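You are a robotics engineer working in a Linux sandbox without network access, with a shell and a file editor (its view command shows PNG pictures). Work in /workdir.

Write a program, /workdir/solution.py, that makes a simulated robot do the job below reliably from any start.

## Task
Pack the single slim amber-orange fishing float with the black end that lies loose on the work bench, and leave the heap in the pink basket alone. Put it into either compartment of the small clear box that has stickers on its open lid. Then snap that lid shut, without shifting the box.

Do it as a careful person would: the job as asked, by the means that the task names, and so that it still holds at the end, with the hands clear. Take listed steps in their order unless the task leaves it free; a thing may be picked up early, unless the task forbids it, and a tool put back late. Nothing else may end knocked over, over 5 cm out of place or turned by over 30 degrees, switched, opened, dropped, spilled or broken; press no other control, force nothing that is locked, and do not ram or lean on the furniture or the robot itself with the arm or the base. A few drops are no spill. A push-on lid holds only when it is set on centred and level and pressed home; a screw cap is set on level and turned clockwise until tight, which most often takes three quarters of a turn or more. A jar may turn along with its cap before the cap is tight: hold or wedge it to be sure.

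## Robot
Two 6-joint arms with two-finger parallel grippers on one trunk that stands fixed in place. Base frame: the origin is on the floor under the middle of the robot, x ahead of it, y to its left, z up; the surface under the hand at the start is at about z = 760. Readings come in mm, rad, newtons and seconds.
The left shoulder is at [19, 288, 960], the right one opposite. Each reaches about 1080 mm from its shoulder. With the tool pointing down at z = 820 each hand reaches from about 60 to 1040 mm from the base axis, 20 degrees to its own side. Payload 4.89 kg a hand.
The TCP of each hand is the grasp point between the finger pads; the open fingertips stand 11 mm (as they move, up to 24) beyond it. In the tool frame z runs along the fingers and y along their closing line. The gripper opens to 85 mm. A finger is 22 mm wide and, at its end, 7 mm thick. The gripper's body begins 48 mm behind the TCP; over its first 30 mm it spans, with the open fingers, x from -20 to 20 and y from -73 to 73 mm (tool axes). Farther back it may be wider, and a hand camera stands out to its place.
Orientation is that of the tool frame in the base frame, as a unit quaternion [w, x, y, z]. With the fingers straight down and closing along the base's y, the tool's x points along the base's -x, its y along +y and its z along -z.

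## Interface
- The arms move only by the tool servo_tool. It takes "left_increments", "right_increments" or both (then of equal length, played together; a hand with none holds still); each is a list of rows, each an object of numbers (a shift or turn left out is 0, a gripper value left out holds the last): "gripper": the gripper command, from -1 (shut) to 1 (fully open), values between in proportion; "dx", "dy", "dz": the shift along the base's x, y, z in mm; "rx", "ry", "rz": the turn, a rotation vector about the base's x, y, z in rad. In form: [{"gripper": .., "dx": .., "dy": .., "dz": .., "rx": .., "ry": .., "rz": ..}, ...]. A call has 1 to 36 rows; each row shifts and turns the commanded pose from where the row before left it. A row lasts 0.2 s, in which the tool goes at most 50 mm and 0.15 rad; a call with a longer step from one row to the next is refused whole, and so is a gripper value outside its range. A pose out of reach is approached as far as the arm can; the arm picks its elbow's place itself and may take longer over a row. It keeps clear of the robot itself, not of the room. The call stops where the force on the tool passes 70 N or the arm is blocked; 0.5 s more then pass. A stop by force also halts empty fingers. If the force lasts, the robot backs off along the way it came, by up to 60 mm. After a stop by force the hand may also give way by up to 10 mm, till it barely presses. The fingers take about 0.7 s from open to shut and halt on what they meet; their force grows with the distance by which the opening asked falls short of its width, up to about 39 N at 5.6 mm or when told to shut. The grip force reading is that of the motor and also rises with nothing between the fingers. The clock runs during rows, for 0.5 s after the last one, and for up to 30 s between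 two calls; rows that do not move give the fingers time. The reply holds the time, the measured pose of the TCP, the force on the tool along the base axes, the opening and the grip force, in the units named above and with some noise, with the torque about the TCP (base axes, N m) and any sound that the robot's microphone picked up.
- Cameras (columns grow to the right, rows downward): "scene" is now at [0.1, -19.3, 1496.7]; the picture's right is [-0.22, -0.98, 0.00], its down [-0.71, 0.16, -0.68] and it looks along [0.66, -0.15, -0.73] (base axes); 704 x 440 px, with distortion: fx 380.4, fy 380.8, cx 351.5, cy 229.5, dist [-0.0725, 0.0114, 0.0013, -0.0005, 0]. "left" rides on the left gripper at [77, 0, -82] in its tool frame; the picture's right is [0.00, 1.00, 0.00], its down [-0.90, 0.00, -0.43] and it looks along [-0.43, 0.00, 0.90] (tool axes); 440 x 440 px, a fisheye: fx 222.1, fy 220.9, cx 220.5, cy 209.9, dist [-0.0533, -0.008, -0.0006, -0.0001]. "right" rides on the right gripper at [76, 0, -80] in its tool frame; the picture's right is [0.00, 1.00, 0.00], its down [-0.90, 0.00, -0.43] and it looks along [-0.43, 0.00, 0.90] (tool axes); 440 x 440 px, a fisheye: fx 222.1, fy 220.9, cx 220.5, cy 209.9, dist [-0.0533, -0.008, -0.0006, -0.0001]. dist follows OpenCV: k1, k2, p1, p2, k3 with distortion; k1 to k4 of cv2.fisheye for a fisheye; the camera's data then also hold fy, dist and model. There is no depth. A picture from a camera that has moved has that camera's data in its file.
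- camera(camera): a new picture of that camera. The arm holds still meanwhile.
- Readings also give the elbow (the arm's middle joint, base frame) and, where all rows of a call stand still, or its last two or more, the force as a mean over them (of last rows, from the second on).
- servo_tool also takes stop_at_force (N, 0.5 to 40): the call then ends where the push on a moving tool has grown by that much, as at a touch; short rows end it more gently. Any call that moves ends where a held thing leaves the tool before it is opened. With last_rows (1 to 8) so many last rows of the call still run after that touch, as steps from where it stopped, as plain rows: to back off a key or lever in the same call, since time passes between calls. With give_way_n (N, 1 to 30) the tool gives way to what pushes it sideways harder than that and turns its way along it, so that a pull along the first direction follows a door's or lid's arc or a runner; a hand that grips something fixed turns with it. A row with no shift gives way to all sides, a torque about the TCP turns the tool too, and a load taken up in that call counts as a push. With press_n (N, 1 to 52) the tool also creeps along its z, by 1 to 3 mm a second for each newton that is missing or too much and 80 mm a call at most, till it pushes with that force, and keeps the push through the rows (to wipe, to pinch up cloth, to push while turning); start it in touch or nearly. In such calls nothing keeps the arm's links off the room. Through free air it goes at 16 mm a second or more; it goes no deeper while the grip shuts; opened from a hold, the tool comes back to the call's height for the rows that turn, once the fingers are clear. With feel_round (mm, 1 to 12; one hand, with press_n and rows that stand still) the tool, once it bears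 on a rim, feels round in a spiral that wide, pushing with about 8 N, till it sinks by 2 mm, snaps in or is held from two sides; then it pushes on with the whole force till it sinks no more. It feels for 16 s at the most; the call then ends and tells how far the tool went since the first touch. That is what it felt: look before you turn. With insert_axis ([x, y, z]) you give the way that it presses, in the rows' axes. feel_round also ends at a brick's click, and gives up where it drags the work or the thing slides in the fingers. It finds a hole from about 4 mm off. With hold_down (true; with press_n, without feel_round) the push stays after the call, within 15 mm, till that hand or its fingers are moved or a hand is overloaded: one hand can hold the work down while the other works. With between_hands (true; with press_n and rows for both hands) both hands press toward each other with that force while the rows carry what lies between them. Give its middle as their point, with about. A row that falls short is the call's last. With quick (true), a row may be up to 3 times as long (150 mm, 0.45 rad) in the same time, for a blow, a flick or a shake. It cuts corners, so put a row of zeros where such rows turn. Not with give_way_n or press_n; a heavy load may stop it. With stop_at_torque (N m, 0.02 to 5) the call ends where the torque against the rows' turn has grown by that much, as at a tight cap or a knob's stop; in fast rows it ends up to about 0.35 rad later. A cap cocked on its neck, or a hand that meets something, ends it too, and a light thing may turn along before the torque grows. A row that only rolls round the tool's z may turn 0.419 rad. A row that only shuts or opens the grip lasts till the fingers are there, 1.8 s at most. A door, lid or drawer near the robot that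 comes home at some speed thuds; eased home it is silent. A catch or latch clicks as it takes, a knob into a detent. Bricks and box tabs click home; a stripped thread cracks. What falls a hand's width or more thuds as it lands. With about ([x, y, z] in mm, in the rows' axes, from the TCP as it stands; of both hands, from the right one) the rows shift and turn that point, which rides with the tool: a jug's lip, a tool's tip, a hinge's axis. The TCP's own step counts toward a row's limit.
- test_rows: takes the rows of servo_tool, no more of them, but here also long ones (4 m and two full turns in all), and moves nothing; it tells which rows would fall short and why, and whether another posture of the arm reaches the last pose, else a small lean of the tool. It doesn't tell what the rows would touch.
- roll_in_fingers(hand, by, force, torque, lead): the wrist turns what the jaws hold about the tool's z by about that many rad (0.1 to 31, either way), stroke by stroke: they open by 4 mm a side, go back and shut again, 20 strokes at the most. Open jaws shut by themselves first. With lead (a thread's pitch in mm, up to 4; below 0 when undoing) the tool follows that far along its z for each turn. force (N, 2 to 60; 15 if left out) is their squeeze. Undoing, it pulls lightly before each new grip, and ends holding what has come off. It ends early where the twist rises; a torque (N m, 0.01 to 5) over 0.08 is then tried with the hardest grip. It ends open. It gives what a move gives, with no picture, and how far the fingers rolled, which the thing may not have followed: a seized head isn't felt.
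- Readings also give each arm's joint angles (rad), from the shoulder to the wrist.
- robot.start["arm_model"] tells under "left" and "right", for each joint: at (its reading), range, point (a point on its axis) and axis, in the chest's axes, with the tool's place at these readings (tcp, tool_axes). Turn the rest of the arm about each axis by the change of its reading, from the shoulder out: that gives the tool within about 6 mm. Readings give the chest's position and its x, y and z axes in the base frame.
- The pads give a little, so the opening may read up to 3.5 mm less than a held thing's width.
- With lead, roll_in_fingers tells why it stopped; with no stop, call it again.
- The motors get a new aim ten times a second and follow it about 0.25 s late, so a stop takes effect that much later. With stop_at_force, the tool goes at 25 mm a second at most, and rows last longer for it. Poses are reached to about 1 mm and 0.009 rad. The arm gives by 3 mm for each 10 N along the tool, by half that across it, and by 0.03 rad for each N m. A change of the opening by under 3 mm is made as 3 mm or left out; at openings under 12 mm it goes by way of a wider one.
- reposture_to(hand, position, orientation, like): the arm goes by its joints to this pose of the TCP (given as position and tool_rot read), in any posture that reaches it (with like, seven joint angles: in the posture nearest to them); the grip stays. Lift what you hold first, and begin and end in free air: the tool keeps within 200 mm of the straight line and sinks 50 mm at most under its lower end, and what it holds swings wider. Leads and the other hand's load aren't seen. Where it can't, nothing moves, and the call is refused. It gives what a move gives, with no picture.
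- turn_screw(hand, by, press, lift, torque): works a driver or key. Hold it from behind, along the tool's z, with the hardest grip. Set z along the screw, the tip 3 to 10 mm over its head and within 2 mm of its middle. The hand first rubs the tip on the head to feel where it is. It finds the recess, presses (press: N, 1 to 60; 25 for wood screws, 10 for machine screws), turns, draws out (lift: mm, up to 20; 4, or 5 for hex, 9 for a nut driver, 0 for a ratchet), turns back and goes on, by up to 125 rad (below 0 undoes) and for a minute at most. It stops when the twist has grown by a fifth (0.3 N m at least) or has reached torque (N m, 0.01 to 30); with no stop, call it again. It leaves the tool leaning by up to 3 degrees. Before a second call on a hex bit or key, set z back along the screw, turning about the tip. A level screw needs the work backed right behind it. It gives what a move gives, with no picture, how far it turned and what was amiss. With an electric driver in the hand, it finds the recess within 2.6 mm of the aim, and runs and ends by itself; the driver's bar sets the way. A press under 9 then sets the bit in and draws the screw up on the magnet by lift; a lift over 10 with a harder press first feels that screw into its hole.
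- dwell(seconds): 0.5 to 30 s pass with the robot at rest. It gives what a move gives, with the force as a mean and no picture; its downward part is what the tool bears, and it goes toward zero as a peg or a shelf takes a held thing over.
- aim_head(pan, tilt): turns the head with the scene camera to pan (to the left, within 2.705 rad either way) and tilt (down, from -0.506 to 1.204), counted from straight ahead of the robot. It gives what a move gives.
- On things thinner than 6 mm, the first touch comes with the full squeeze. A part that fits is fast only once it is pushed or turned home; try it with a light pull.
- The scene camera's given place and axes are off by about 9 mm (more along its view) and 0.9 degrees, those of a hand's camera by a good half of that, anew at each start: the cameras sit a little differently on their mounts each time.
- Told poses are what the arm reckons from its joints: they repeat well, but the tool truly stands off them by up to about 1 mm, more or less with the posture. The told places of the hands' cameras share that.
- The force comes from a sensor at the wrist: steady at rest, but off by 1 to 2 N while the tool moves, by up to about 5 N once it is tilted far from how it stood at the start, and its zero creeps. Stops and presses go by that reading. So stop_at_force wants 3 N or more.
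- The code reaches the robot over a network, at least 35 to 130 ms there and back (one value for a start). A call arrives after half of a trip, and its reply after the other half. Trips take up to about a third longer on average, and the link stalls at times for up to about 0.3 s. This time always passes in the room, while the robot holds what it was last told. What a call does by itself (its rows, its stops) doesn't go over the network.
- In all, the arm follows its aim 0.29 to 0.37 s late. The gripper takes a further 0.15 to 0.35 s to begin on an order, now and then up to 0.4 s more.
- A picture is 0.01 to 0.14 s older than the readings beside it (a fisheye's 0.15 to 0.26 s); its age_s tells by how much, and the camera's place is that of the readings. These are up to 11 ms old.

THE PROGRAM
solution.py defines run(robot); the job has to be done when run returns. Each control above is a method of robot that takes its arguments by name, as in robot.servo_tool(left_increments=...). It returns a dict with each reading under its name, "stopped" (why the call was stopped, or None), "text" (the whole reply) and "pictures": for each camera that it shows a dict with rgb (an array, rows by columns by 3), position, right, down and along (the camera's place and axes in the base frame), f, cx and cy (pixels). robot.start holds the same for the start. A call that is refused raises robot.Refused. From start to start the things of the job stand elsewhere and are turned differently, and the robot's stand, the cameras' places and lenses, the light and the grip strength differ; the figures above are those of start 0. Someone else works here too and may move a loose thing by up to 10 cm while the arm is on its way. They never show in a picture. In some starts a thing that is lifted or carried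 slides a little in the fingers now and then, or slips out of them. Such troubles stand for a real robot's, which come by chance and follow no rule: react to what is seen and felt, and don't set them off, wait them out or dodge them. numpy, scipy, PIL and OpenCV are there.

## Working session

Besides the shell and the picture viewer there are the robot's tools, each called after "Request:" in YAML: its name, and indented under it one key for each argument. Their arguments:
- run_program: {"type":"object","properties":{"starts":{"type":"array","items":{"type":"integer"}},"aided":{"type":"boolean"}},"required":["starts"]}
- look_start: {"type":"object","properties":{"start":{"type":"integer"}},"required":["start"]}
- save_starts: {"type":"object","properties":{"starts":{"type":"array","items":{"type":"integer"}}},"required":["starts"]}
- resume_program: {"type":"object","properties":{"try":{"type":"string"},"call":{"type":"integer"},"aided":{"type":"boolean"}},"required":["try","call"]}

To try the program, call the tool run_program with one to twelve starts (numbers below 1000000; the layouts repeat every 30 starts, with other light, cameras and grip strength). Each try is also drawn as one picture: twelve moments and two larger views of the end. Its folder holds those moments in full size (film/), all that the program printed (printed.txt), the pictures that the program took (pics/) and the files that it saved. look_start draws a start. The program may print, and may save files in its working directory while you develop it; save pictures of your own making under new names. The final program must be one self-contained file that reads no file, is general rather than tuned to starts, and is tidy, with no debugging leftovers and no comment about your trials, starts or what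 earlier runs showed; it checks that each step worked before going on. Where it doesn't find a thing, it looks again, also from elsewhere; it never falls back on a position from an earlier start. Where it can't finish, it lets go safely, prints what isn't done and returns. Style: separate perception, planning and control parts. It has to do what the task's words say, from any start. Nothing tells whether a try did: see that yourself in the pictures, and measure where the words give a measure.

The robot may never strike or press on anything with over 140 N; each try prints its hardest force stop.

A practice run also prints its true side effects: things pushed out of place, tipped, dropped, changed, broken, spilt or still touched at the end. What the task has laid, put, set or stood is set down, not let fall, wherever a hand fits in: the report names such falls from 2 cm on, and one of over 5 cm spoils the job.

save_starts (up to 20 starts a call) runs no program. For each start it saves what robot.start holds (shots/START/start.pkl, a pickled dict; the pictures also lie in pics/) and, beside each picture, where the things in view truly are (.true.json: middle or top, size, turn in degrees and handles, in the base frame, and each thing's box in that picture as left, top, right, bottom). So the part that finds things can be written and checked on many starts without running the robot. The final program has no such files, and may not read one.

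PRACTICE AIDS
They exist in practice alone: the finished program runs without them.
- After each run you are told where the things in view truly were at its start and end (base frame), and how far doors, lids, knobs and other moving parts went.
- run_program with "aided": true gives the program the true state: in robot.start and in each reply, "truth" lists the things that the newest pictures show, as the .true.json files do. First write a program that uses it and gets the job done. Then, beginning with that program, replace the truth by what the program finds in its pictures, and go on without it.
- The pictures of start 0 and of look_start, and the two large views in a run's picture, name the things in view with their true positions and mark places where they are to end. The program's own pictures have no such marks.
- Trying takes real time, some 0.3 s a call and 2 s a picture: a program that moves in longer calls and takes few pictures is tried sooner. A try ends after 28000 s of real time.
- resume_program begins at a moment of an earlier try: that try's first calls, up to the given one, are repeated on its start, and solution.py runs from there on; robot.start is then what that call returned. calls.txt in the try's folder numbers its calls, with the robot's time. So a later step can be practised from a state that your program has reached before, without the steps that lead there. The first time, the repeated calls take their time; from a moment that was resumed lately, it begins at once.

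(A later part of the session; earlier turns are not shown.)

Request:
run_program:
  starts: [230,231,232,233,234,235,236,237,238,239]
  aided: false

```text
start 230: the program ran to its end; ended at 158 s after 74 calls; force stops 0; side effects: none; picture: runs/025_start230/film.png
truly, at the start (base frame, mm): amber float middle [743.0, 203.0, 765.0], turned 36.0 degrees; labelled sorting box middle [548.0, -239.0, 775.0], turned -166.0 degrees; labelled sorting box lid middle [566.0, -311.0, 827.0], turned to 120.1 degrees (shut 0.0, open 182.0); mobile phone middle [786.0, -506.0, 764.0], turned -84.0 degrees; white bottle cap middle [840.0, -400.0, 766.0], turned -90.0 degrees
truly, at the end (base frame, mm): amber float middle [576.0, -227.0, 768.0], turned -76.0 degrees; labelled sorting box middle [548.0, -240.0, 775.0], turned -166.0 degrees; labelled sorting box lid middle [548.0, -240.0, 796.0], turned to -0.0 degrees (shut 0.0, open 182.0); wooden float middle [896.0, -124.0, 821.0], turned -79.0 degrees; lime barrel float middle [901.0, -129.0, 808.0], turned -81.0 degrees; small lime float middle [909.0, -150.0, 818.0], turned 130.0 degrees; orange float middle [899.0, -102.0, 807.0], turned -85.0 degrees; orange float middle [907.0, -116.0, 812.0], turned -141.0 degrees; white bottle cap middle [840.0, -400.0, 766.0], turned -90.0 degrees; orange float middle [909.0, -138.0, 801.0], turned -103.0 degrees; orange float middle [910.0, -86.0, 801.0], turned -22.0 degrees; mobile phone middle [786.0, -506.0, 764.0], turned -84.0 degrees
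truly, parts that move: labelled sorting box lid turns from 0 (shut) to 182 (open) degrees: 120.1 at the start, -0 to 120.3 on the way, -0 at the end; pliers handle turns from 0 (shut) to 28 (open) degrees: 0 at the start, 0 to 0 on the way, 0 at the end; swivel box lid turns from 0 (shut) to 182 (open) degrees: -0 at the start, -0 to -0 on the way, -0 at the end
Done: the float is in the box and the lid is snapped shut.

start 231: the program ran to its end; ended at 143 s after 74 calls; force stops 0; side effects: none; picture: runs/025_start231/film.png
truly, at the start (base frame, mm): amber float middle [780.0, 54.0, 765.0], turned 10.0 degrees; labelled sorting box middle [751.0, -172.0, 775.0], turned -23.0 degrees; labelled sorting box lid middle [780.0, -104.0, 827.0], turned to 120.1 degrees (shut 0.0, open 182.0); mobile phone middle [786.0, -506.0, 764.0], turned -84.0 degrees; white bottle cap middle [840.0, -400.0, 766.0], turned -90.0 degrees; swivel box lid middle [916.0, -548.0, 800.0], turned to -0.0 degrees (shut 0.0, open 182.0); swivel bag middle [915.0, -504.0, 774.0], turned 5.0 degrees
truly, at the end (base frame, mm): amber float middle [721.0, -161.0, 768.0], turned 66.0 degrees; labelled sorting box middle [751.0, -172.0, 775.0], turned -24.0 degrees; labelled sorting box lid middle [751.0, -171.0, 796.0], turned to -0.0 degrees (shut 0.0, open 182.0); wooden float middle [901.0, -102.0, 820.0], turned -63.0 degrees; orange float middle [918.0, -132.0, 815.0], turned -41.0 degrees; orange float middle [907.0, -116.0, 812.0], turned -141.0 degrees; lime barrel float middle [899.0, -78.0, 822.0], turned -47.0 degrees; small lime float middle [910.0, -88.0, 814.0], turned -19.0 degrees; wooden float middle [933.0, -161.0, 810.0], turned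 172.0 degrees; orange float middle [925.0, -133.0, 800.0], turned -77.0 degrees; orange float middle [935.0, -132.0, 810.0], turned -71.0 degrees; red and navy float middle [900.0, -65.0, 814.0], turned -117.0 degrees; orange float middle [935.0, -83.0, 822.0], turned 4.0 degrees; pink float middle [924.0, -97.0, 809.0], turned 170.0 degrees; orange float middle [942.0, -117.0, 814.0], turned -77.0 degrees; pink float middle [923.0, -111.0, 798.0], turned -143.0 degrees
truly, parts that move: labelled sorting box lid turns from 0 (shut) to 182 (open) degrees: 120.1 at the start, -0 to 120.1 on the way, -0 at the end; swivel box lid turns from 0 (shut) to 182 (open) degrees: -0 at the start, -0 to -0 on the way, -0 at the end
Done: the float is in the box and the lid is snapped shut.

start 232: the program ran to its end; ended at 135 s after 69 calls; force stops 1, the hardest at 70 N; side effects: none; picture: runs/025_start232/film.png
truly, at the start (base frame, mm): amber float middle [559.0, -11.0, 765.0], turned 100.0 degrees; labelled sorting box middle [652.0, -244.0, 775.0], turned -12.0 degrees; labelled sorting box lid middle [668.0, -172.0, 827.0], turned to 120.1 degrees (shut 0.0, open 182.0); mobile phone middle [736.0, -456.0, 764.0], turned -84.0 degrees; white bottle cap middle [790.0, -350.0, 766.0], turned -90.0 degrees; red jar lid middle [750.0, -670.0, 767.0], turned -90.0 degrees; swivel box lid middle [866.0, -498.0, 800.0], turned to -0.0 degrees (shut 0.0, open 182.0); swivel bag middle [865.0, -454.0, 774.0], turned 5.0 degrees; swivel box middle [866.0, -498.0, 777.0], turned -87.0 degrees
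truly, at the end (base frame, mm): amber float middle [621.0, -241.0, 768.0], turned 78.0 degrees; labelled sorting box middle [651.0, -243.0, 775.0], turned -12.0 degrees; labelled sorting box lid middle [651.0, -243.0, 796.0], turned to -0.0 degrees (shut 0.0, open 182.0); white bottle cap middle [790.0, -350.0, 766.0], turned -90.0 degrees; mobile phone middle [736.0, -456.0, 764.0], turned -84.0 degrees; pliers handle middle [882.0, -357.0, 765.0], turned to 0.0 degrees (shut 0.0, open 28.0); steel rod middle [888.0, -331.0, 762.0], turned -87.0 degrees; flat-nosed pliers middle [882.0, -371.0, 764.0], turned -90.0 degrees; swivel bag middle [865.0, -454.0, 774.0], turned 5.0 degrees; swivel box lid middle [866.0, -498.0, 800.0], turned to -0.0 degrees (shut 0.0, open 182.0); swivel box middle [866.0, -498.0, 777.0], turned -87.0 degrees; wooden float middle [936.0, -83.0, 818.0], turned 53.0 degrees; frosted sorting box middle [982.0, -199.0, 805.0], turned -89.0 degrees; small lime float middle [956.0, -75.0, 822.0], turned 55.0 degrees; small lime float middle [928.0, -32.0, 829.0], turned 64.0 degrees; wooden float middle [918.0, -23.0, 822.0], turned 36.0 degrees
truly, parts that move: labelled sorting box lid turns from 0 (shut) to 182 (open) degrees: 120.1 at the start, -0 to 120.1 on the way, -0 at the end; swivel box lid turns from 0 (shut) to 182 (open) degrees: -0 at the start, -0 to -0 on the way, -0 at the end; pliers handle turns from 0 (shut) to 28 (open) degrees: 0 at the start, 0 to 0 on the way, 0 at the end
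Done: the float is in the box and the lid is snapped shut.

start 233: the program ran to its end; ended at 143 s after 71 calls; force stops 0; side effects: none; picture: runs/025_start233/film.png
truly, at the start (base frame, mm): amber float middle [734.0, 69.0, 765.0], turned -91.0 degrees; labelled sorting box middle [525.0, 95.0, 775.0], turned 151.0 degrees; labelled sorting box lid middle [489.0, 31.0, 827.0], turned to 120.1 degrees (shut 0.0, open 182.0); knotted bead bag middle [973.0, 448.0, 856.0], turned -93.0 degrees; maroon bead bag middle [968.0, 512.0, 853.0], turned -93.0 degrees; wooden float middle [840.0, 16.0, 819.0], turned 90.0 degrees; small paper bag middle [991.0, 515.0, 852.0]; wooden float middle [883.0, -111.0, 810.0], turned 172.0 degrees; orange float middle [885.0, -33.0, 822.0], turned 4.0 degrees; orange float middle [892.0, -67.0, 814.0], turned -77.0 degrees; lime barrel float middle [909.0, -58.0, 817.0], turned 79.0 degrees; pink float middle [903.0, -12.0, 815.0], turned 39.0 degrees; white bottle cap middle [790.0, -350.0, 766.0], turned -90.0 degrees; line stop carton middle [980.0, 491.0, 774.0], turned -93.0 degrees; wooden float middle [902.0, 13.0, 822.0], turned 54.0 degrees; wooden float middle [918.0, -23.0, 822.0], turned 36.0 degrees
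truly, at the end (base frame, mm): amber float middle [555.0, 88.0, 768.0], turned -120.0 degrees; labelled sorting box middle [526.0, 95.0, 775.0], turned 150.0 degrees; labelled sorting box lid middle [526.0, 95.0, 796.0], turned to -0.0 degrees (shut 0.0, open 182.0); small lime float middle [924.0, 72.0, 819.0], turned 79.0 degrees; wooden float middle [917.0, 48.0, 818.0], turned 149.0 degrees; small lime float middle [942.0, 74.0, 821.0], turned -32.0 degrees; wooden float middle [928.0, -2.0, 823.0], turned -85.0 degrees; pink basket middle [939.0, -11.0, 842.0], turned -86.0 degrees; small lime float middle [928.0, -33.0, 829.0], turned 64.0 degrees
truly, parts that move: labelled sorting box lid turns from 0 (shut) to 182 (open) degrees: 120.1 at the start, -0 to 120.4 on the way, -0 at the end
Done: the float is in the box and the lid is snapped shut.

start 234: the program ran to its end; ended at 138 s after 68 calls; force stops 0; side effects: none; picture: runs/025_start234/film.png
truly, at the start (base frame, mm): amber float middle [559.0, 203.0, 765.0], turned 13.0 degrees; labelled sorting box middle [515.0, -199.0, 775.0], turned 171.0 degrees; labelled sorting box lid middle [503.0, -271.0, 827.0], turned to 120.1 degrees (shut 0.0, open 182.0); mobile phone middle [736.0, -506.0, 764.0], turned -84.0 degrees; white bottle cap middle [790.0, -400.0, 766.0], turned -90.0 degrees; swivel box lid middle [866.0, -548.0, 800.0], turned to -0.0 degrees (shut 0.0, open 182.0); swivel bag middle [865.0, -504.0, 774.0], turned 5.0 degrees; swivel box middle [866.0, -548.0, 777.0], turned -87.0 degrees; red jar lid middle [750.0, -720.0, 767.0], turned -90.0 degrees; swivel bag middle [873.0, -592.0, 775.0], turned -2.0 degrees; flat-nosed pliers middle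 [882.0, -421.0, 764.0], turned -90.0 degrees; wooden float middle [906.0, 15.0, 819.0], turned -28.0 degrees; pliers handle middle [882.0, -407.0, 765.0], turned to 0.0 degrees (shut 0.0, open 28.0); steel rod middle [888.0, -381.0, 762.0], turned -87.0 degrees; wooden float middle [902.0, -37.0, 822.0], turned 54.0 degrees; small lime float middle [924.0, 22.0, 819.0], turned 79.0 degrees
truly, at the end (base frame, mm): amber float middle [545.0, -203.0, 768.0], turned -101.0 degrees; labelled sorting box middle [517.0, -200.0, 775.0], turned 170.0 degrees; labelled sorting box lid middle [517.0, -200.0, 796.0], turned to -0.0 degrees (shut 0.0, open 182.0); white bottle cap middle [790.0, -400.0, 766.0], turned -90.0 degrees; small lime float middle [928.0, -83.0, 829.0], turned 64.0 degrees; wooden float middle [936.0, -133.0, 818.0], turned 53.0 degrees
truly, parts that move: labelled sorting box lid turns from 0 (shut) to 182 (open) degrees: 120.1 at the start, -0 to 120.1 on the way, -0 at the end; swivel box lid turns from 0 (shut) to 182 (open) degrees: -0 at the start, -0 to -0 on the way, -0 at the end; pliers handle turns from 0 (shut) to 28 (open) degrees: 0 at the start, 0 to 0 on the way, 0 at the end
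Done: the float is in the box and the lid is snapped shut.

start 235: the program ran to its end; ended at 154 s after 72 calls; force stops 0; side effects: none; picture: runs/025_start235/film.png
truly, at the start (base frame, mm): amber float middle [613.0, 181.0, 765.0], turned -27.0 degrees; labelled sorting box middle [635.0, -236.0, 775.0], turned 16.0 degrees; labelled sorting box lid middle [614.0, -165.0, 827.0], turned to 120.1 degrees (shut 0.0, open 182.0); mobile phone middle [736.0, -506.0, 764.0], turned -84.0 degrees; wooden float middle [906.0, 15.0, 819.0], turned -28.0 degrees; white bottle cap middle [790.0, -400.0, 766.0], turned -90.0 degrees; orange float middle [901.0, -20.0, 822.0], turned 32.0 degrees; small lime float middle [924.0, 22.0, 819.0], turned 79.0 degrees; wooden float middle [902.0, -37.0, 822.0], turned 54.0 degrees; wooden float middle [917.0, -2.0, 818.0], turned 149.0 degrees; pink float middle [919.0, -22.0, 819.0], turned -50.0 degrees; small lime float middle [942.0, 24.0, 821.0], turned -32.0 degrees; wooden float middle [928.0, -52.0, 823.0], turned -85.0 degrees; swivel box lid middle [866.0, -548.0, 800.0], turned to -0.0 degrees (shut 0.0, open 182.0); wooden float middle [918.0, -73.0, 822.0], turned 36.0 degrees; pink basket middle [939.0, -61.0, 842.0], turned -86.0 degrees
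truly, at the end (base frame, mm): amber float middle [609.0, -251.0, 768.0], turned 107.0 degrees; labelled sorting box middle [636.0, -236.0, 775.0], turned 17.0 degrees; labelled sorting box lid middle [636.0, -236.0, 796.0], turned to -0.0 degrees (shut 0.0, open 182.0); white bottle cap middle [790.0, -400.0, 766.0], turned -90.0 degrees; mobile phone middle [736.0, -506.0, 764.0], turned -84.0 degrees; steel rod middle [888.0, -381.0, 762.0], turned -87.0 degrees; pliers handle middle [882.0, -407.0, 765.0], turned to 0.0 degrees (shut 0.0, open 28.0); wooden float middle [936.0, -133.0, 818.0], turned 53.0 degrees; flat-nosed pliers middle [882.0, -421.0, 764.0], turned -90.0 degrees; small lime float middle [928.0, -83.0, 829.0], turned 64.0 degrees; wooden float middle [918.0, -73.0, 822.0], turned 36.0 degrees; small lime float middle [956.0, -125.0, 822.0], turned 55.0 degrees; wooden float middle [902.0, -37.0, 822.0], turned 54.0 degrees; frosted sorting box middle [982.0, -249.0, 805.0], turned -89.0 degrees; swivel bag middle [865.0, -504.0, 774.0], turned 5.0 degrees; pink basket middle [939.0, -61.0, 842.0], turned -86.0 degrees
truly, parts that move: labelled sorting box lid turns from 0 (shut) to 182 (open) degrees: 120.1 at the start, -0 to 120.1 on the way, -0 at the end; swivel box lid turns from 0 (shut) to 182 (open) degrees: -0 at the start, -0 to -0 on the way, -0 at the end; pliers handle turns from 0 (shut) to 28 (open) degrees: 0 at the start, 0 to 0 on the way, 0 at the end
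Done: the float is in the box and the lid is snapped shut.

start 236: the program ran to its end; ended at 146 s after 74 calls; force stops 0; side effects: none; picture: runs/025_start236/film.png
truly, at the start (base frame, mm): amber float middle [708.0, 65.0, 765.0], turned 155.0 degrees; labelled sorting box middle [513.0, -98.0, 775.0], turned 176.0 degrees; labelled sorting box lid middle [508.0, -171.0, 827.0], turned to 120.1 degrees (shut 0.0, open 182.0); white bottle cap middle [790.0, -350.0, 766.0], turned -90.0 degrees; mobile phone middle [736.0, -456.0, 764.0], turned -84.0 degrees; wooden float middle [906.0, 65.0, 819.0], turned -28.0 degrees; orange float middle [901.0, 30.0, 822.0], turned 32.0 degrees; wooden float middle [902.0, 13.0, 822.0], turned 54.0 degrees; small lime float middle [924.0, 72.0, 819.0], turned 79.0 degrees; pink float middle [919.0, 28.0, 819.0], turned -50.0 degrees; wooden float middle [917.0, 48.0, 818.0], turned 149.0 degrees; pink float middle [903.0, -12.0, 815.0], turned 39.0 degrees; small lime float middle [942.0, 74.0, 821.0], turned -32.0 degrees; wooden float middle [928.0, -2.0, 823.0], turned -85.0 degrees; wooden float middle [918.0, -23.0, 822.0], turned 36.0 degrees; pink basket middle [939.0, -11.0, 842.0], turned -86.0 degrees
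truly, at the end (base frame, mm): amber float middle [545.0, -93.0, 768.0], turned 85.0 degrees; labelled sorting box middle [514.0, -98.0, 775.0], turned 175.0 degrees; labelled sorting box lid middle [514.0, -98.0, 796.0], turned to -0.0 degrees (shut 0.0, open 182.0); pink float middle [903.0, -12.0, 815.0], turned 39.0 degrees; wooden float middle [902.0, 13.0, 822.0], turned 54.0 degrees; orange float middle [901.0, 30.0, 822.0], turned 32.0 degrees; wooden float middle [918.0, -23.0, 822.0], turned 36.0 degrees; small lime float middle [928.0, -33.0, 829.0], turned 64.0 degrees; wooden float middle [906.0, 65.0, 819.0], turned -28.0 degrees; pink float middle [919.0, 28.0, 819.0], turned -50.0 degrees; wooden float middle [928.0, -2.0, 823.0], turned -85.0 degrees
truly, parts that move: labelled sorting box lid turns from 0 (shut) to 182 (open) degrees: 120.1 at the start, -0 to 120.1 on the way, -0 at the end; pliers handle turns from 0 (shut) to 28 (open) degrees: 0 at the start, 0 to 0 on the way, 0 at the end; swivel box lid turns from 0 (shut) to 182 (open) degrees: -0 at the start, -0 to -0 on the way, -0 at the end
Done: the float is in the box and the lid is snapped shut.

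start 237: the program ran to its end; ended at 149 s after 73 calls; force stops 0; side effects: none; picture: runs/025_start237/film.png
truly, at the start (base frame, mm): amber float middle [725.0, 176.0, 765.0], turned -153.0 degrees; labelled sorting box middle [690.0, -68.0, 775.0], turned 3.0 degrees; labelled sorting box lid middle [687.0, 6.0, 827.0], turned to 120.1 degrees (shut 0.0, open 182.0); white bottle cap middle [790.0, -400.0, 766.0], turned -90.0 degrees; mobile phone middle [736.0, -506.0, 764.0], turned -84.0 degrees; pliers handle middle [882.0, -407.0, 765.0], turned to 0.0 degrees (shut 0.0, open 28.0); steel rod middle [888.0, -381.0, 762.0], turned -87.0 degrees; flat-nosed pliers middle [882.0, -421.0, 764.0], turned -90.0 degrees; swivel bag middle [865.0, -504.0, 774.0], turned 5.0 degrees; swivel box lid middle [866.0, -548.0, 800.0], turned to -0.0 degrees (shut 0.0, open 182.0); swivel box middle [866.0, -548.0, 777.0], turned -87.0 degrees; wooden float middle [936.0, -133.0, 818.0], turned 53.0 degrees; frosted sorting box middle [982.0, -249.0, 805.0], turned -89.0 degrees; small lime float middle [928.0, -83.0, 829.0], turned 64.0 degrees; wooden float middle [918.0, -73.0, 822.0], turned 36.0 degrees; swivel bag middle [873.0, -592.0, 775.0], turned -2.0 degrees
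truly, at the end (base frame, mm): amber float middle [659.0, -75.0, 768.0], turned -87.0 degrees; labelled sorting box middle [690.0, -67.0, 775.0], turned 3.0 degrees; labelled sorting box lid middle [690.0, -67.0, 796.0], turned to -0.0 degrees (shut 0.0, open 182.0); pink basket middle [939.0, -61.0, 842.0], turned -86.0 degrees; wooden float middle [928.0, -52.0, 823.0], turned -85.0 degrees; red and navy float middle [957.0, 3.0, 814.0], turned -169.0 degrees; wooden float middle [989.0, -82.0, 820.0], turned 117.0 degrees; frosted sorting box middle [982.0, -249.0, 805.0], turned -89.0 degrees; folded lap desk middle [1014.0, -66.0, 775.0], turned -90.0 degrees; white bottle cap middle [790.0, -400.0, 766.0], turned -90.0 degrees; steel rod middle [888.0, -381.0, 762.0], turned -87.0 degrees; pliers handle middle [882.0, -407.0, 765.0], turned to 0.0 degrees (shut 0.0, open 28.0); flat-nosed pliers middle [882.0, -421.0, 764.0], turned -90.0 degrees; frosted sorting box lid middle [1073.0, -248.0, 832.0], turned to 158.2 degrees (shut 0.0, open 182.0)
truly, parts that move: labelled sorting box lid turns from 0 (shut) to 182 (open) degrees: 120.1 at the start, -0 to 120.7 on the way, -0 at the end; pliers handle turns from 0 (shut) to 28 (open) degrees: 0 at the start, 0 to 0 on the way, 0 at the end; swivel box lid turns from 0 (shut) to 182 (open) degrees: -0 at the start, -0 to -0 on the way, -0 at the end; frosted sorting box lid turns from 0 (shut) to 182 (open) degrees: 158.2 at the start, 158.2 to 158.2 on the way, 158.2 at the end
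Done: the float is in the box and the lid is snapped shut.

start 238: the program ran to its end; ended at 145 s after 74 calls; force stops 0; side effects: none; picture: runs/025_start238/film.png
truly, at the start (base frame, mm): amber float middle [733.0, -114.0, 765.0], turned 58.0 degrees; labelled sorting box middle [678.0, -229.0, 775.0], turned 129.0 degrees; labelled sorting box lid middle [621.0, -275.0, 827.0], turned to 120.1 degrees (shut 0.0, open 182.0)
truly, at the end (base frame, mm): amber float middle [660.0, -200.0, 768.0], turned -141.0 degrees; labelled sorting box middle [677.0, -229.0, 775.0], turned 130.0 degrees; labelled sorting box lid middle [676.0, -229.0, 796.0], turned to -0.0 degrees (shut 0.0, open 182.0); wooden float middle [851.0, -152.0, 820.0], turned -63.0 degrees; small lime float middle [859.0, -200.0, 818.0], turned 130.0 degrees; lime barrel float middle [849.0, -128.0, 822.0], turned -47.0 degrees; orange float middle [857.0, -166.0, 812.0], turned -141.0 degrees; orange float middle [868.0, -181.0, 815.0], turned -41.0 degrees; small lime float middle [860.0, -138.0, 814.0], turned -19.0 degrees; red and navy float middle [850.0, -115.0, 814.0], turned -117.0 degrees; orange float middle [885.0, -133.0, 822.0], turned 4.0 degrees; orange float middle [885.0, -182.0, 810.0], turned -71.0 degrees; large lime float middle [866.0, -115.0, 820.0], turned -97.0 degrees; orange float middle [875.0, -183.0, 800.0], turned -77.0 degrees; wooden float middle [883.0, -211.0, 810.0], turned 172.0 degrees; pink float middle [874.0, -147.0, 809.0], turned 170.0 degrees
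truly, parts that move: labelled sorting box lid turns from 0 (shut) to 182 (open) degrees: 120.1 at the start, -0 to 120.1 on the way, -0 at the end; pliers handle turns from 0 (shut) to 28 (open) degrees: 0 at the start, 0 to 0 on the way, 0 at the end
Done: the float is in the box and the lid is snapped shut.

start 239: the program ran to its end; ended at 172 s after 83 calls; force stops 0; side effects: none; picture: runs/025_start239/film.png
truly, at the start (base frame, mm): amber float middle [714.0, 131.0, 765.0], turned 104.0 degrees; labelled sorting box middle [686.0, -4.0, 775.0], turned 125.0 degrees; labelled sorting box lid middle [626.0, -46.0, 827.0], turned to 120.1 degrees (shut 0.0, open 182.0); knotted bead bag middle [973.0, 448.0, 856.0], turned -93.0 degrees; white bottle cap middle [790.0, -350.0, 766.0], turned -90.0 degrees; maroon bead bag middle [968.0, 512.0, 853.0], turned -93.0 degrees; orange float middle [901.0, 30.0, 822.0], turned 32.0 degrees; mobile phone middle [736.0, -456.0, 764.0], turned -84.0 degrees; small paper bag middle [991.0, 515.0, 852.0]; wooden float middle [902.0, 13.0, 822.0], turned 54.0 degrees; line stop carton middle [980.0, 491.0, 774.0], turned -93.0 degrees; wooden float middle [883.0, -111.0, 810.0], turned 172.0 degrees; wooden float middle [928.0, -2.0, 823.0], turned -85.0 degrees; pink float middle [903.0, -12.0, 815.0], turned 39.0 degrees; small lime float middle [939.0, 16.0, 817.0], turned 83.0 degrees; orange float middle [885.0, -33.0, 822.0], turned 4.0 degrees
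truly, at the end (base frame, mm): amber float middle [704.0, -26.0, 768.0], turned 36.0 degrees; labelled sorting box middle [685.0, -4.0, 775.0], turned 125.0 degrees; labelled sorting box lid middle [685.0, -4.0, 796.0], turned to -0.0 degrees (shut 0.0, open 182.0); orange float middle [859.0, 21.0, 814.0], turned 42.0 degrees; red and navy float middle [857.0, 36.0, 818.0], turned -163.0 degrees; large lime float middle [861.0, 7.0, 810.0], turned 37.0 degrees; large lime float middle [866.0, -15.0, 820.0], turned -97.0 degrees; large lime float middle [876.0, 52.0, 827.0], turned 6.0 degrees; small lime float middle [860.0, -38.0, 814.0], turned -19.0 degrees; pink float middle [843.0, 42.0, 799.0], turned -93.0 degrees; pink float middle [870.0, 57.0, 814.0], turned -19.0 degrees; orange float middle [862.0, 23.0, 801.0], turned -23.0 degrees; orange float middle [885.0, -33.0, 822.0], turned 4.0 degrees; wooden float middle [879.0, -4.0, 815.0], turned 81.0 degrees; orange float middle [879.0, 70.0, 815.0], turned 24.0 degrees; orange float middle [879.0, 31.0, 808.0], turned -83.0 degrees
truly, parts that move: labelled sorting box lid turns from 0 (shut) to 182 (open) degrees: 120.1 at the start, -0 to 120.3 on the way, -0 at the end; pliers handle turns from 0 (shut) to 28 (open) degrees: 0 at the start, 0 to 0 on the way, 0 at the end
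Done: the float is in the box and the lid is snapped shut.
```

View /workdir/runs/025_start235/film.png

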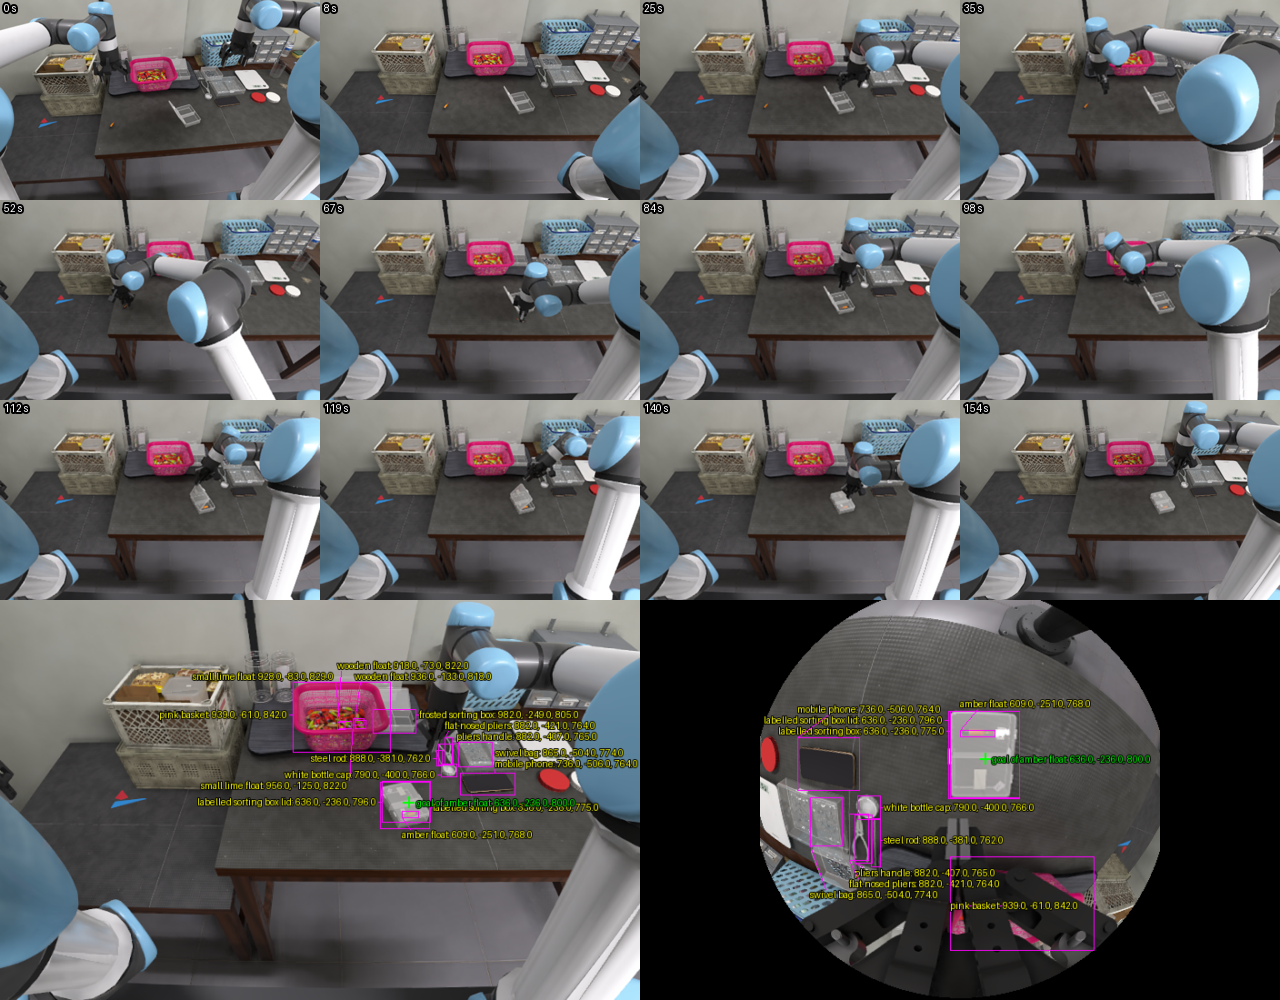

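```bash
cd /workdir && md5sum solution.py && cp solution.py /tmp/solution_025.py && tail -14 runs/025_start232/calls.txt | cut -c1-260
```

```text
76210675ee8c845f735b87fb7aa61486  solution.py
56 105.1 s servo_tool
57 107.0 s servo_tool
58 114.9 s servo_tool
59 116.4 s servo_tool
60 117.9 s servo_tool
61 119.4 s servo_tool
62 120.9 s servo_tool
63 122.4 s servo_tool
64 123.9 s servo_tool
65 125.3 s servo_tool
66 126.7 s servo_tool
67 131.4 s servo_tool
68 132.6 s servo_tool
69 135.2 s servo_tool
```

Request:
run_program:
  starts: [5010,7021,9032,12003,15004,18005,21006,24007,27008,30009]
  aided: false

```text
start 5010: the program ran to its end; ended at 143 s after 72 calls; force stops 1, the hardest at 70 N; side effects: none; picture: runs/026_start5010/film.png
truly, at the start (base frame, mm): amber float middle [510.0, 32.0, 765.0], turned -125.0 degrees; labelled sorting box middle [686.0, -73.0, 775.0], turned -118.0 degrees; labelled sorting box lid middle [752.0, -107.0, 827.0], turned to 120.1 degrees (shut 0.0, open 182.0); white bottle cap middle [790.0, -400.0, 766.0], turned -90.0 degrees; mobile phone middle [736.0, -506.0, 764.0], turned -84.0 degrees; small lime float middle [924.0, 22.0, 819.0], turned 79.0 degrees; maroon bead bag middle [968.0, 462.0, 853.0], turned -93.0 degrees
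truly, at the end (base frame, mm): amber float middle [692.0, -44.0, 768.0], turned 154.0 degrees; labelled sorting box middle [686.0, -74.0, 775.0], turned -117.0 degrees; labelled sorting box lid middle [686.0, -74.0, 796.0], turned to -0.0 degrees (shut 0.0, open 182.0); large lime float middle [861.0, -43.0, 810.0], turned 37.0 degrees; large lime float middle [866.0, -65.0, 820.0], turned -97.0 degrees; red and navy float middle [857.0, -14.0, 818.0], turned -163.0 degrees; large lime float middle [876.0, 2.0, 827.0], turned 6.0 degrees; orange float middle [885.0, -83.0, 822.0], turned 4.0 degrees; pink float middle [870.0, 7.0, 814.0], turned -19.0 degrees; orange float middle [868.0, -132.0, 815.0], turned -41.0 degrees; wooden float middle [879.0, -54.0, 815.0], turned 81.0 degrees; pink float middle [874.0, -97.0, 809.0], turned 170.0 degrees; orange float middle [879.0, -19.0, 808.0], turned -83.0 degrees; orange float middle [879.0, 20.0, 815.0], turned 24.0 degrees; orange float middle [872.0, 29.0, 807.0], turned 1.0 degrees; orange float middle [901.0, -20.0, 822.0], turned 32.0 degrees
truly, parts that move: labelled sorting box lid turns from 0 (shut) to 182 (open) degrees: 120.1 at the start, -0 to 120.7 on the way, -0 at the end
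Done: the float is in the box and the lid is snapped shut.

start 7021: the program ran to its end; ended at 144 s after 69 calls; force stops 0; side effects: none; picture: runs/026_start7021/film.png
truly, at the start (base frame, mm): amber float middle [575.0, 265.0, 765.0], turned 176.0 degrees; labelled sorting box middle [475.0, -87.0, 775.0], turned -116.0 degrees; labelled sorting box lid middle [542.0, -119.0, 827.0], turned to 120.1 degrees (shut 0.0, open 182.0); white bottle cap middle [740.0, -350.0, 766.0], turned -90.0 degrees; mobile phone middle [686.0, -456.0, 764.0], turned -84.0 degrees; pliers handle middle [832.0, -357.0, 765.0], turned to 0.0 degrees (shut 0.0, open 28.0); steel rod middle [838.0, -331.0, 762.0], turned -87.0 degrees; flat-nosed pliers middle [832.0, -371.0, 764.0], turned -90.0 degrees; swivel bag middle [815.0, -454.0, 774.0], turned 5.0 degrees; small lime float middle [874.0, 72.0, 819.0], turned 79.0 degrees; swivel box lid middle [816.0, -498.0, 800.0], turned to -0.0 degrees (shut 0.0, open 182.0); wooden float middle [867.0, 48.0, 818.0], turned 149.0 degrees; pink float middle [869.0, 28.0, 819.0], turned -50.0 degrees; small lime float middle [892.0, 74.0, 821.0], turned -32.0 degrees; swivel box middle [816.0, -498.0, 777.0], turned -87.0 degrees; wooden float middle [878.0, -2.0, 823.0], turned -85.0 degrees
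truly, at the end (base frame, mm): amber float middle [488.0, -55.0, 768.0], turned -28.0 degrees; labelled sorting box middle [477.0, -85.0, 775.0], turned -117.0 degrees; labelled sorting box lid middle [477.0, -85.0, 796.0], turned to -0.0 degrees (shut 0.0, open 182.0); wooden float middle [796.0, -74.0, 821.0], turned -79.0 degrees; wooden float middle [801.0, -52.0, 820.0], turned -63.0 degrees; wooden float middle [790.0, 16.0, 819.0], turned 90.0 degrees; lime barrel float middle [859.0, -58.0, 817.0], turned 79.0 degrees; wooden float middle [868.0, -23.0, 822.0], turned 36.0 degrees
truly, parts that move: labelled sorting box lid turns from 0 (shut) to 182 (open) degrees: 120.1 at the start, -0 to 120.1 on the way, -0 at the end; pliers handle turns from 0 (shut) to 28 (open) degrees: 0 at the start, 0 to 0 on the way, 0 at the end; swivel box lid turns from 0 (shut) to 182 (open) degrees: -0 at the start, -0 to -0 on the way, -0 at the end
Done: the float is in the box and the lid is snapped shut.

start 9032: the program ran to its end; ended at 131 s after 68 calls; force stops 0; side effects: none; picture: runs/026_start9032/film.png
truly, at the start (base frame, mm): amber float middle [554.0, 226.0, 765.0], turned 143.0 degrees; labelled sorting box middle [563.0, -173.0, 775.0], turned -57.0 degrees; labelled sorting box lid middle [625.0, -134.0, 827.0], turned to 120.1 degrees (shut 0.0, open 182.0); mobile phone middle [736.0, -456.0, 764.0], turned -84.0 degrees; white bottle cap middle [790.0, -350.0, 766.0], turned -90.0 degrees; small lime float middle [924.0, 72.0, 819.0], turned 79.0 degrees; small lime float middle [942.0, 75.0, 821.0], turned -32.0 degrees; wooden float middle [928.0, -2.0, 823.0], turned -85.0 degrees; pink basket middle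 [939.0, -11.0, 842.0], turned -86.0 degrees; red and navy float middle [957.0, 53.0, 814.0], turned -169.0 degrees
truly, at the end (base frame, mm): amber float middle [537.0, -152.0, 768.0], turned 33.0 degrees; labelled sorting box middle [560.0, -174.0, 775.0], turned -57.0 degrees; labelled sorting box lid middle [560.0, -174.0, 796.0], turned to -0.0 degrees (shut 0.0, open 182.0); wooden float middle [846.0, -74.0, 821.0], turned -79.0 degrees; white bottle cap middle [790.0, -350.0, 766.0], turned -90.0 degrees; wooden float middle [851.0, -52.0, 820.0], turned -63.0 degrees; orange float middle [849.0, -52.0, 807.0], turned -85.0 degrees; lime barrel float middle [849.0, -28.0, 822.0], turned -47.0 degrees; mobile phone middle [736.0, -456.0, 764.0], turned -84.0 degrees; red and navy float middle [850.0, -15.0, 814.0], turned -117.0 degrees; wooden float middle [840.0, 16.0, 819.0], turned 90.0 degrees; large lime float middle [866.0, -15.0, 820.0], turned -97.0 degrees; orange float middle [892.0, -66.0, 814.0], turned -77.0 degrees; orange float middle [841.0, 34.0, 812.0], turned 112.0 degrees; red and navy float middle [908.0, -89.0, 810.0], turned -58.0 degrees; small lime float middle [843.0, 62.0, 817.0], turned 72.0 degrees
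truly, parts that move: labelled sorting box lid turns from 0 (shut) to 182 (open) degrees: 120.1 at the start, -0 to 120.3 on the way, -0 at the end; pliers handle turns from 0 (shut) to 28 (open) degrees: 0 at the start, 0 to 0 on the way, 0 at the end; swivel box lid turns from 0 (shut) to 182 (open) degrees: -0 at the start, -0 to -0 on the way, -0 at the end
Done: the float is in the box and the lid is snapped shut.

start 12003: the program ran to its end; ended at 144 s after 70 calls; force stops 0; side effects: none; picture: runs/026_start12003/film.png
truly, at the start (base frame, mm): amber float middle [751.0, 59.0, 765.0], turned -127.0 degrees; labelled sorting box middle [648.0, -190.0, 775.0], turned 32.0 degrees; labelled sorting box lid middle [609.0, -127.0, 827.0], turned to 120.1 degrees (shut 0.0, open 182.0); mobile phone middle [786.0, -556.0, 764.0], turned -84.0 degrees; white bottle cap middle [840.0, -450.0, 766.0], turned -90.0 degrees; swivel box lid middle [916.0, -598.0, 800.0], turned to -0.0 degrees (shut 0.0, open 182.0); swivel bag middle [915.0, -554.0, 774.0], turned 5.0 degrees; pliers handle middle [932.0, -457.0, 765.0], turned to 0.0 degrees (shut 0.0, open 28.0); flat-nosed pliers middle [932.0, -471.0, 764.0], turned -90.0 degrees; steel rod middle [938.0, -431.0, 762.0], turned -87.0 degrees; swivel box middle [916.0, -598.0, 777.0], turned -87.0 degrees; swivel bag middle [923.0, -642.0, 775.0], turned -2.0 degrees; red jar lid middle [800.0, -770.0, 767.0], turned -90.0 degrees
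truly, at the end (base frame, mm): amber float middle [626.0, -210.0, 768.0], turned -58.0 degrees; labelled sorting box middle [649.0, -190.0, 775.0], turned 32.0 degrees; labelled sorting box lid middle [649.0, -189.0, 796.0], turned to -0.0 degrees (shut 0.0, open 182.0); small lime float middle [978.0, -133.0, 829.0], turned 64.0 degrees; white bottle cap middle [840.0, -450.0, 766.0], turned -90.0 degrees; pink basket middle [989.0, -111.0, 842.0], turned -86.0 degrees; wooden float middle [978.0, -102.0, 823.0], turned -85.0 degrees; steel rod middle [938.0, -431.0, 762.0], turned -87.0 degrees; red and navy float middle [1022.0, -76.0, 819.0], turned 30.0 degrees; wooden float middle [1039.0, -132.0, 820.0], turned 117.0 degrees; frosted sorting box middle [1032.0, -299.0, 805.0], turned -89.0 degrees; pliers handle middle [932.0, -457.0, 765.0], turned to 0.0 degrees (shut 0.0, open 28.0); mobile phone middle [786.0, -556.0, 764.0], turned -84.0 degrees; flat-nosed pliers middle [932.0, -471.0, 764.0], turned -90.0 degrees; pink float middle [1026.0, -35.0, 815.0], turned -68.0 degrees
truly, parts that move: labelled sorting box lid turns from 0 (shut) to 182 (open) degrees: 120.1 at the start, -0 to 120.1 on the way, -0 at the end; swivel box lid turns from 0 (shut) to 182 (open) degrees: -0 at the start, -0 to -0 on the way, -0 at the end; pliers handle turns from 0 (shut) to 28 (open) degrees: 0 at the start, 0 to 0 on the way, 0 at the end
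Done: the float is in the box and the lid is snapped shut.

start 15004: the program ran to its end; ended at 143 s after 68 calls; force stops 0; side effects: none; picture: runs/026_start15004/film.png
truly, at the start (base frame, mm): amber float middle [503.0, -44.0, 765.0], turned -51.0 degrees; labelled sorting box middle [556.0, 68.0, 775.0], turned 36.0 degrees; labelled sorting box lid middle [513.0, 127.0, 827.0], turned to 120.1 degrees (shut 0.0, open 182.0); knotted bead bag middle [1023.0, 399.0, 856.0], turned -93.0 degrees
truly, at the end (base frame, mm): amber float middle [535.0, 47.0, 768.0], turned 128.0 degrees; labelled sorting box middle [556.0, 71.0, 775.0], turned 38.0 degrees; labelled sorting box lid middle [556.0, 71.0, 796.0], turned to -0.0 degrees (shut 0.0, open 182.0); small lime float middle [893.0, 12.0, 817.0], turned 72.0 degrees; orange float middle [891.0, -16.0, 812.0], turned 112.0 degrees; orange float middle [898.0, -4.0, 812.0], turned -86.0 degrees; pink float middle [893.0, -8.0, 799.0], turned -93.0 degrees; orange float middle [906.0, 6.0, 800.0], turned -76.0 degrees; orange float middle [922.0, 29.0, 807.0], turned 1.0 degrees; orange float middle [929.0, 20.0, 815.0], turned 24.0 degrees; wooden float middle [978.0, -52.0, 823.0], turned -85.0 degrees
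truly, parts that move: labelled sorting box lid turns from 0 (shut) to 182 (open) degrees: 120.1 at the start, -0 to 120.1 on the way, -0 at the end
Done: the float is in the box and the lid is snapped shut.

start 18005: the program ran to its end; ended at 145 s after 76 calls; force stops 1, the hardest at 70 N; side effects: none; picture: runs/026_start18005/film.png
truly, at the start (base frame, mm): amber float middle [817.0, 230.0, 765.0], turned 146.0 degrees; labelled sorting box middle [548.0, 41.0, 775.0], turned -112.0 degrees; labelled sorting box lid middle [617.0, 13.0, 827.0], turned to 120.1 degrees (shut 0.0, open 182.0)
truly, at the end (base frame, mm): amber float middle [549.0, 71.0, 768.0], turned 159.0 degrees; labelled sorting box middle [547.0, 42.0, 775.0], turned -111.0 degrees; labelled sorting box lid middle [547.0, 42.0, 796.0], turned to -0.0 degrees (shut 0.0, open 182.0); small lime float middle [893.0, 12.0, 817.0], turned 72.0 degrees; wooden float middle [890.0, -34.0, 819.0], turned 90.0 degrees; orange float middle [891.0, -17.0, 812.0], turned 112.0 degrees; orange float middle [898.0, -4.0, 812.0], turned -86.0 degrees; pink float middle [893.0, -8.0, 799.0], turned -93.0 degrees; red and navy float middle [907.0, -14.0, 818.0], turned -163.0 degrees; red and navy float middle [900.0, -65.0, 814.0], turned -117.0 degrees; large lime float middle [926.0, 2.0, 827.0], turned 6.0 degrees; orange float middle [922.0, 29.0, 807.0], turned 1.0 degrees; wooden float middle [901.0, -102.0, 820.0], turned -63.0 degrees; orange float middle [929.0, 20.0, 815.0], turned 24.0 degrees; wooden float middle [896.0, -124.0, 821.0], turned -79.0 degrees; large lime float middle [916.0, -65.0, 820.0], turned -97.0 degrees
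truly, parts that move: labelled sorting box lid turns from 0 (shut) to 182 (open) degrees: 120.1 at the start, -0 to 120.1 on the way, -0 at the end
Done: the float is in the box and the lid is snapped shut.

start 21006: the program ran to its end; ended at 151 s after 72 calls; force stops 0; side effects: none; picture: runs/026_start21006/film.png
truly, at the start (base frame, mm): amber float middle [511.0, 38.0, 765.0], turned 34.0 degrees; labelled sorting box middle [674.0, -230.0, 775.0], turned 71.0 degrees; labelled sorting box lid middle [604.0, -206.0, 827.0], turned to 120.1 degrees (shut 0.0, open 182.0); small lime float middle [942.0, 25.0, 821.0], turned -32.0 degrees
truly, at the end (base frame, mm): amber float middle [666.0, -261.0, 768.0], turned 161.0 degrees; labelled sorting box middle [671.0, -230.0, 775.0], turned 70.0 degrees; labelled sorting box lid middle [671.0, -230.0, 796.0], turned to -0.0 degrees (shut 0.0, open 182.0); small lime float middle [859.0, -150.0, 818.0], turned 130.0 degrees; orange float middle [868.0, -131.0, 815.0], turned -41.0 degrees; orange float middle [866.0, -150.0, 804.0], turned 175.0 degrees; wooden float middle [851.0, -102.0, 820.0], turned -63.0 degrees; wooden float middle [883.0, -161.0, 810.0], turned 172.0 degrees; orange float middle [857.0, -116.0, 812.0], turned -141.0 degrees; lime barrel float middle [849.0, -78.0, 822.0], turned -47.0 degrees; orange float middle [875.0, -133.0, 800.0], turned -77.0 degrees; orange float middle [885.0, -132.0, 810.0], turned -71.0 degrees; small lime float middle [860.0, -88.0, 814.0], turned -19.0 degrees; wooden float middle [893.0, -158.0, 801.0], turned 176.0 degrees; orange float middle [898.0, -146.0, 804.0], turned -37.0 degrees; orange float middle [892.0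, -116.0, 814.0], turned -77.0 degrees
truly, parts that move: labelled sorting box lid turns from 0 (shut) to 182 (open) degrees: 120.1 at the start, -0 to 120.1 on the way, -0 at the end; pliers handle turns from 0 (shut) to 28 (open) degrees: 0 at the start, 0 to 0 on the way, 0 at the end; swivel box lid turns from 0 (shut) to 182 (open) degrees: -0 at the start, -0 to -0 on the way, -0 at the end
Done: the float is in the box and the lid is snapped shut.

start 24007: the program ran to its end; ended at 156 s after 74 calls; force stops 0; side effects: none; picture: runs/026_start24007/film.png
truly, at the start (base frame, mm): amber float middle [514.0, 92.0, 765.0], turned 136.0 degrees; labelled sorting box middle [746.0, -66.0, 775.0], turned 34.0 degrees; labelled sorting box lid middle [705.0, -6.0, 827.0], turned to 120.1 degrees (shut 0.0, open 182.0); mobile phone middle [786.0, -506.0, 764.0], turned -84.0 degrees; white bottle cap middle [840.0, -400.0, 766.0], turned -90.0 degrees
truly, at the end (base frame, mm): amber float middle [724.0, -88.0, 768.0], turned 125.0 degrees; labelled sorting box middle [746.0, -67.0, 775.0], turned 34.0 degrees; labelled sorting box lid middle [746.0, -67.0, 796.0], turned to -0.0 degrees (shut 0.0, open 182.0); pink float middle [953.0, -62.0, 815.0], turned 39.0 degrees; wooden float middle [952.0, -37.0, 822.0], turned 54.0 degrees; lime barrel float middle [959.0, -108.0, 817.0], turned 79.0 degrees; wooden float middle [968.0, -73.0, 822.0], turned 36.0 degrees; red and navy float middle [958.0, -139.0, 810.0], turned -58.0 degrees; small lime float middle [978.0, -82.0, 829.0], turned 64.0 degrees; pink float middle [958.0, -95.0, 811.0], turned 177.0 degrees; red and navy float middle [967.0, -45.0, 815.0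], turned 23.0 degrees; small lime float middle [967.0, -128.0, 814.0], turned 98.0 degrees; pink basket middle [989.0, -61.0, 842.0], turned -86.0 degrees; orange float middle [970.0, -84.0, 814.0], turned 178.0 degrees; wooden float middle [978.0, -52.0, 823.0], turned -85.0 degrees; wooden float middle [986.0, -133.0, 818.0], turned 53.0 degrees
truly, parts that move: labelled sorting box lid turns from 0 (shut) to 182 (open) degrees: 120.1 at the start, -0 to 122.3 on the way, -0 at the end
Done: the float is in the box and the lid is snapped shut.

start 27008: the program ran to its end; ended at 168 s after 79 calls; force stops 0; side effects: none; picture: runs/026_start27008/film.png
truly, at the start (base frame, mm): amber float middle [739.0, 202.0, 765.0], turned -44.0 degrees; labelled sorting box middle [596.0, -266.0, 775.0], turned 167.0 degrees; labelled sorting box lid middle [579.0, -338.0, 827.0], turned to 120.1 degrees (shut 0.0, open 182.0); wooden float middle [852.0, 13.0, 822.0], turned 54.0 degrees; wooden float middle [856.0, 65.0, 819.0], turned -28.0 degrees; pink float middle [869.0, 28.0, 819.0], turned -50.0 degrees; red and navy float middle [867.0, 5.0, 815.0], turned 23.0 degrees; wooden float middle [867.0, 48.0, 818.0], turned 149.0 degrees; small lime float middle [874.0, 72.0, 819.0], turned 79.0 degrees; wooden float middle [868.0, -23.0, 822.0], turned 36.0 degrees; wooden float middle [878.0, -2.0, 823.0], turned -85.0 degrees; pink basket middle [889.0, -11.0, 842.0], turned -86.0 degrees; small lime float middle [878.0, -32.0, 829.0], turned 64.0 degrees; small lime float middle [892.0, 75.0, 821.0], turned -32.0 degrees; mobile phone middle [686.0, -456.0, 764.0], turned -84.0 degrees; small lime float middle [867.0, -78.0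, 814.0], turned 98.0 degrees
truly, at the end (base frame, mm): amber float middle [566.0, -255.0, 768.0], turned -105.0 degrees; labelled sorting box middle [597.0, -268.0, 775.0], turned 165.0 degrees; labelled sorting box lid middle [597.0, -268.0, 796.0], turned to -0.0 degrees (shut 0.0, open 182.0); white bottle cap middle [740.0, -350.0, 766.0], turned -90.0 degrees; small lime float middle [809.0, -100.0, 818.0], turned 130.0 degrees; wooden float middle [796.0, -74.0, 821.0], turned -79.0 degrees; lime barrel float middle [801.0, -79.0, 808.0], turned -81.0 degrees; orange float middle [809.0, -88.0, 801.0], turned -103.0 degrees; mobile phone middle [686.0, -456.0, 764.0], turned -84.0 degrees; steel rod middle [838.0, -331.0, 762.0], turned -87.0 degrees; pliers handle middle [832.0, -357.0, 765.0], turned to 0.0 degrees (shut 0.0, open 28.0); flat-nosed pliers middle [832.0, -371.0, 764.0], turned -90.0 degrees; wooden float middle [790.0, 16.0, 819.0], turned 90.0 degrees; wooden float middle [886.0, -83.0, 818.0], turned 53.0 degrees; orange float middle [894.0, -103.0, 800.0], turned 14.0 degrees; swivel bag middle [815.0, -454.0, 774.0], turned 5.0 degrees
truly, parts that move: labelled sorting box lid turns from 0 (shut) to 182 (open) degrees: 120.1 at the start, -0 to 120.1 on the way, -0 at the end; swivel box lid turns from 0 (shut) to 182 (open) degrees: -0 at the start, -0 to -0 on the way, -0 at the end; pliers handle turns from 0 (shut) to 28 (open) degrees: 0 at the start, 0 to 0 on the way, 0 at the end
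Done: the float is in the box and the lid is snapped shut.

start 30009: the program ran to its end; ended at 139 s after 71 calls; force stops 0; side effects: none; picture: runs/026_start30009/film.png
truly, at the start (base frame, mm): amber float middle [824.0, -16.0, 765.0], turned -156.0 degrees; labelled sorting box middle [543.0, 42.0, 775.0], turned 179.0 degrees; labelled sorting box lid middle [542.0, -31.0, 827.0], turned to 120.1 degrees (shut 0.0, open 182.0)
truly, at the end (base frame, mm): amber float middle [573.0, 49.0, 768.0], turned 88.0 degrees; labelled sorting box middle [542.0, 42.0, 775.0], turned 179.0 degrees; labelled sorting box lid middle [542.0, 42.0, 796.0], turned to -0.0 degrees (shut 0.0, open 182.0)
truly, parts that move: labelled sorting box lid turns from 0 (shut) to 182 (open) degrees: 120.1 at the start, -0 to 120.4 on the way, -0 at the end; frosted sorting box lid turns from 0 (shut) to 182 (open) degrees: 158.2 at the start, 158.2 to 158.2 on the way, 158.2 at the end; pliers handle turns from 0 (shut) to 28 (open) degrees: 0 at the start, 0 to 0 on the way, 0 at the end
Done: the float is in the box and the lid is snapped shut.
```

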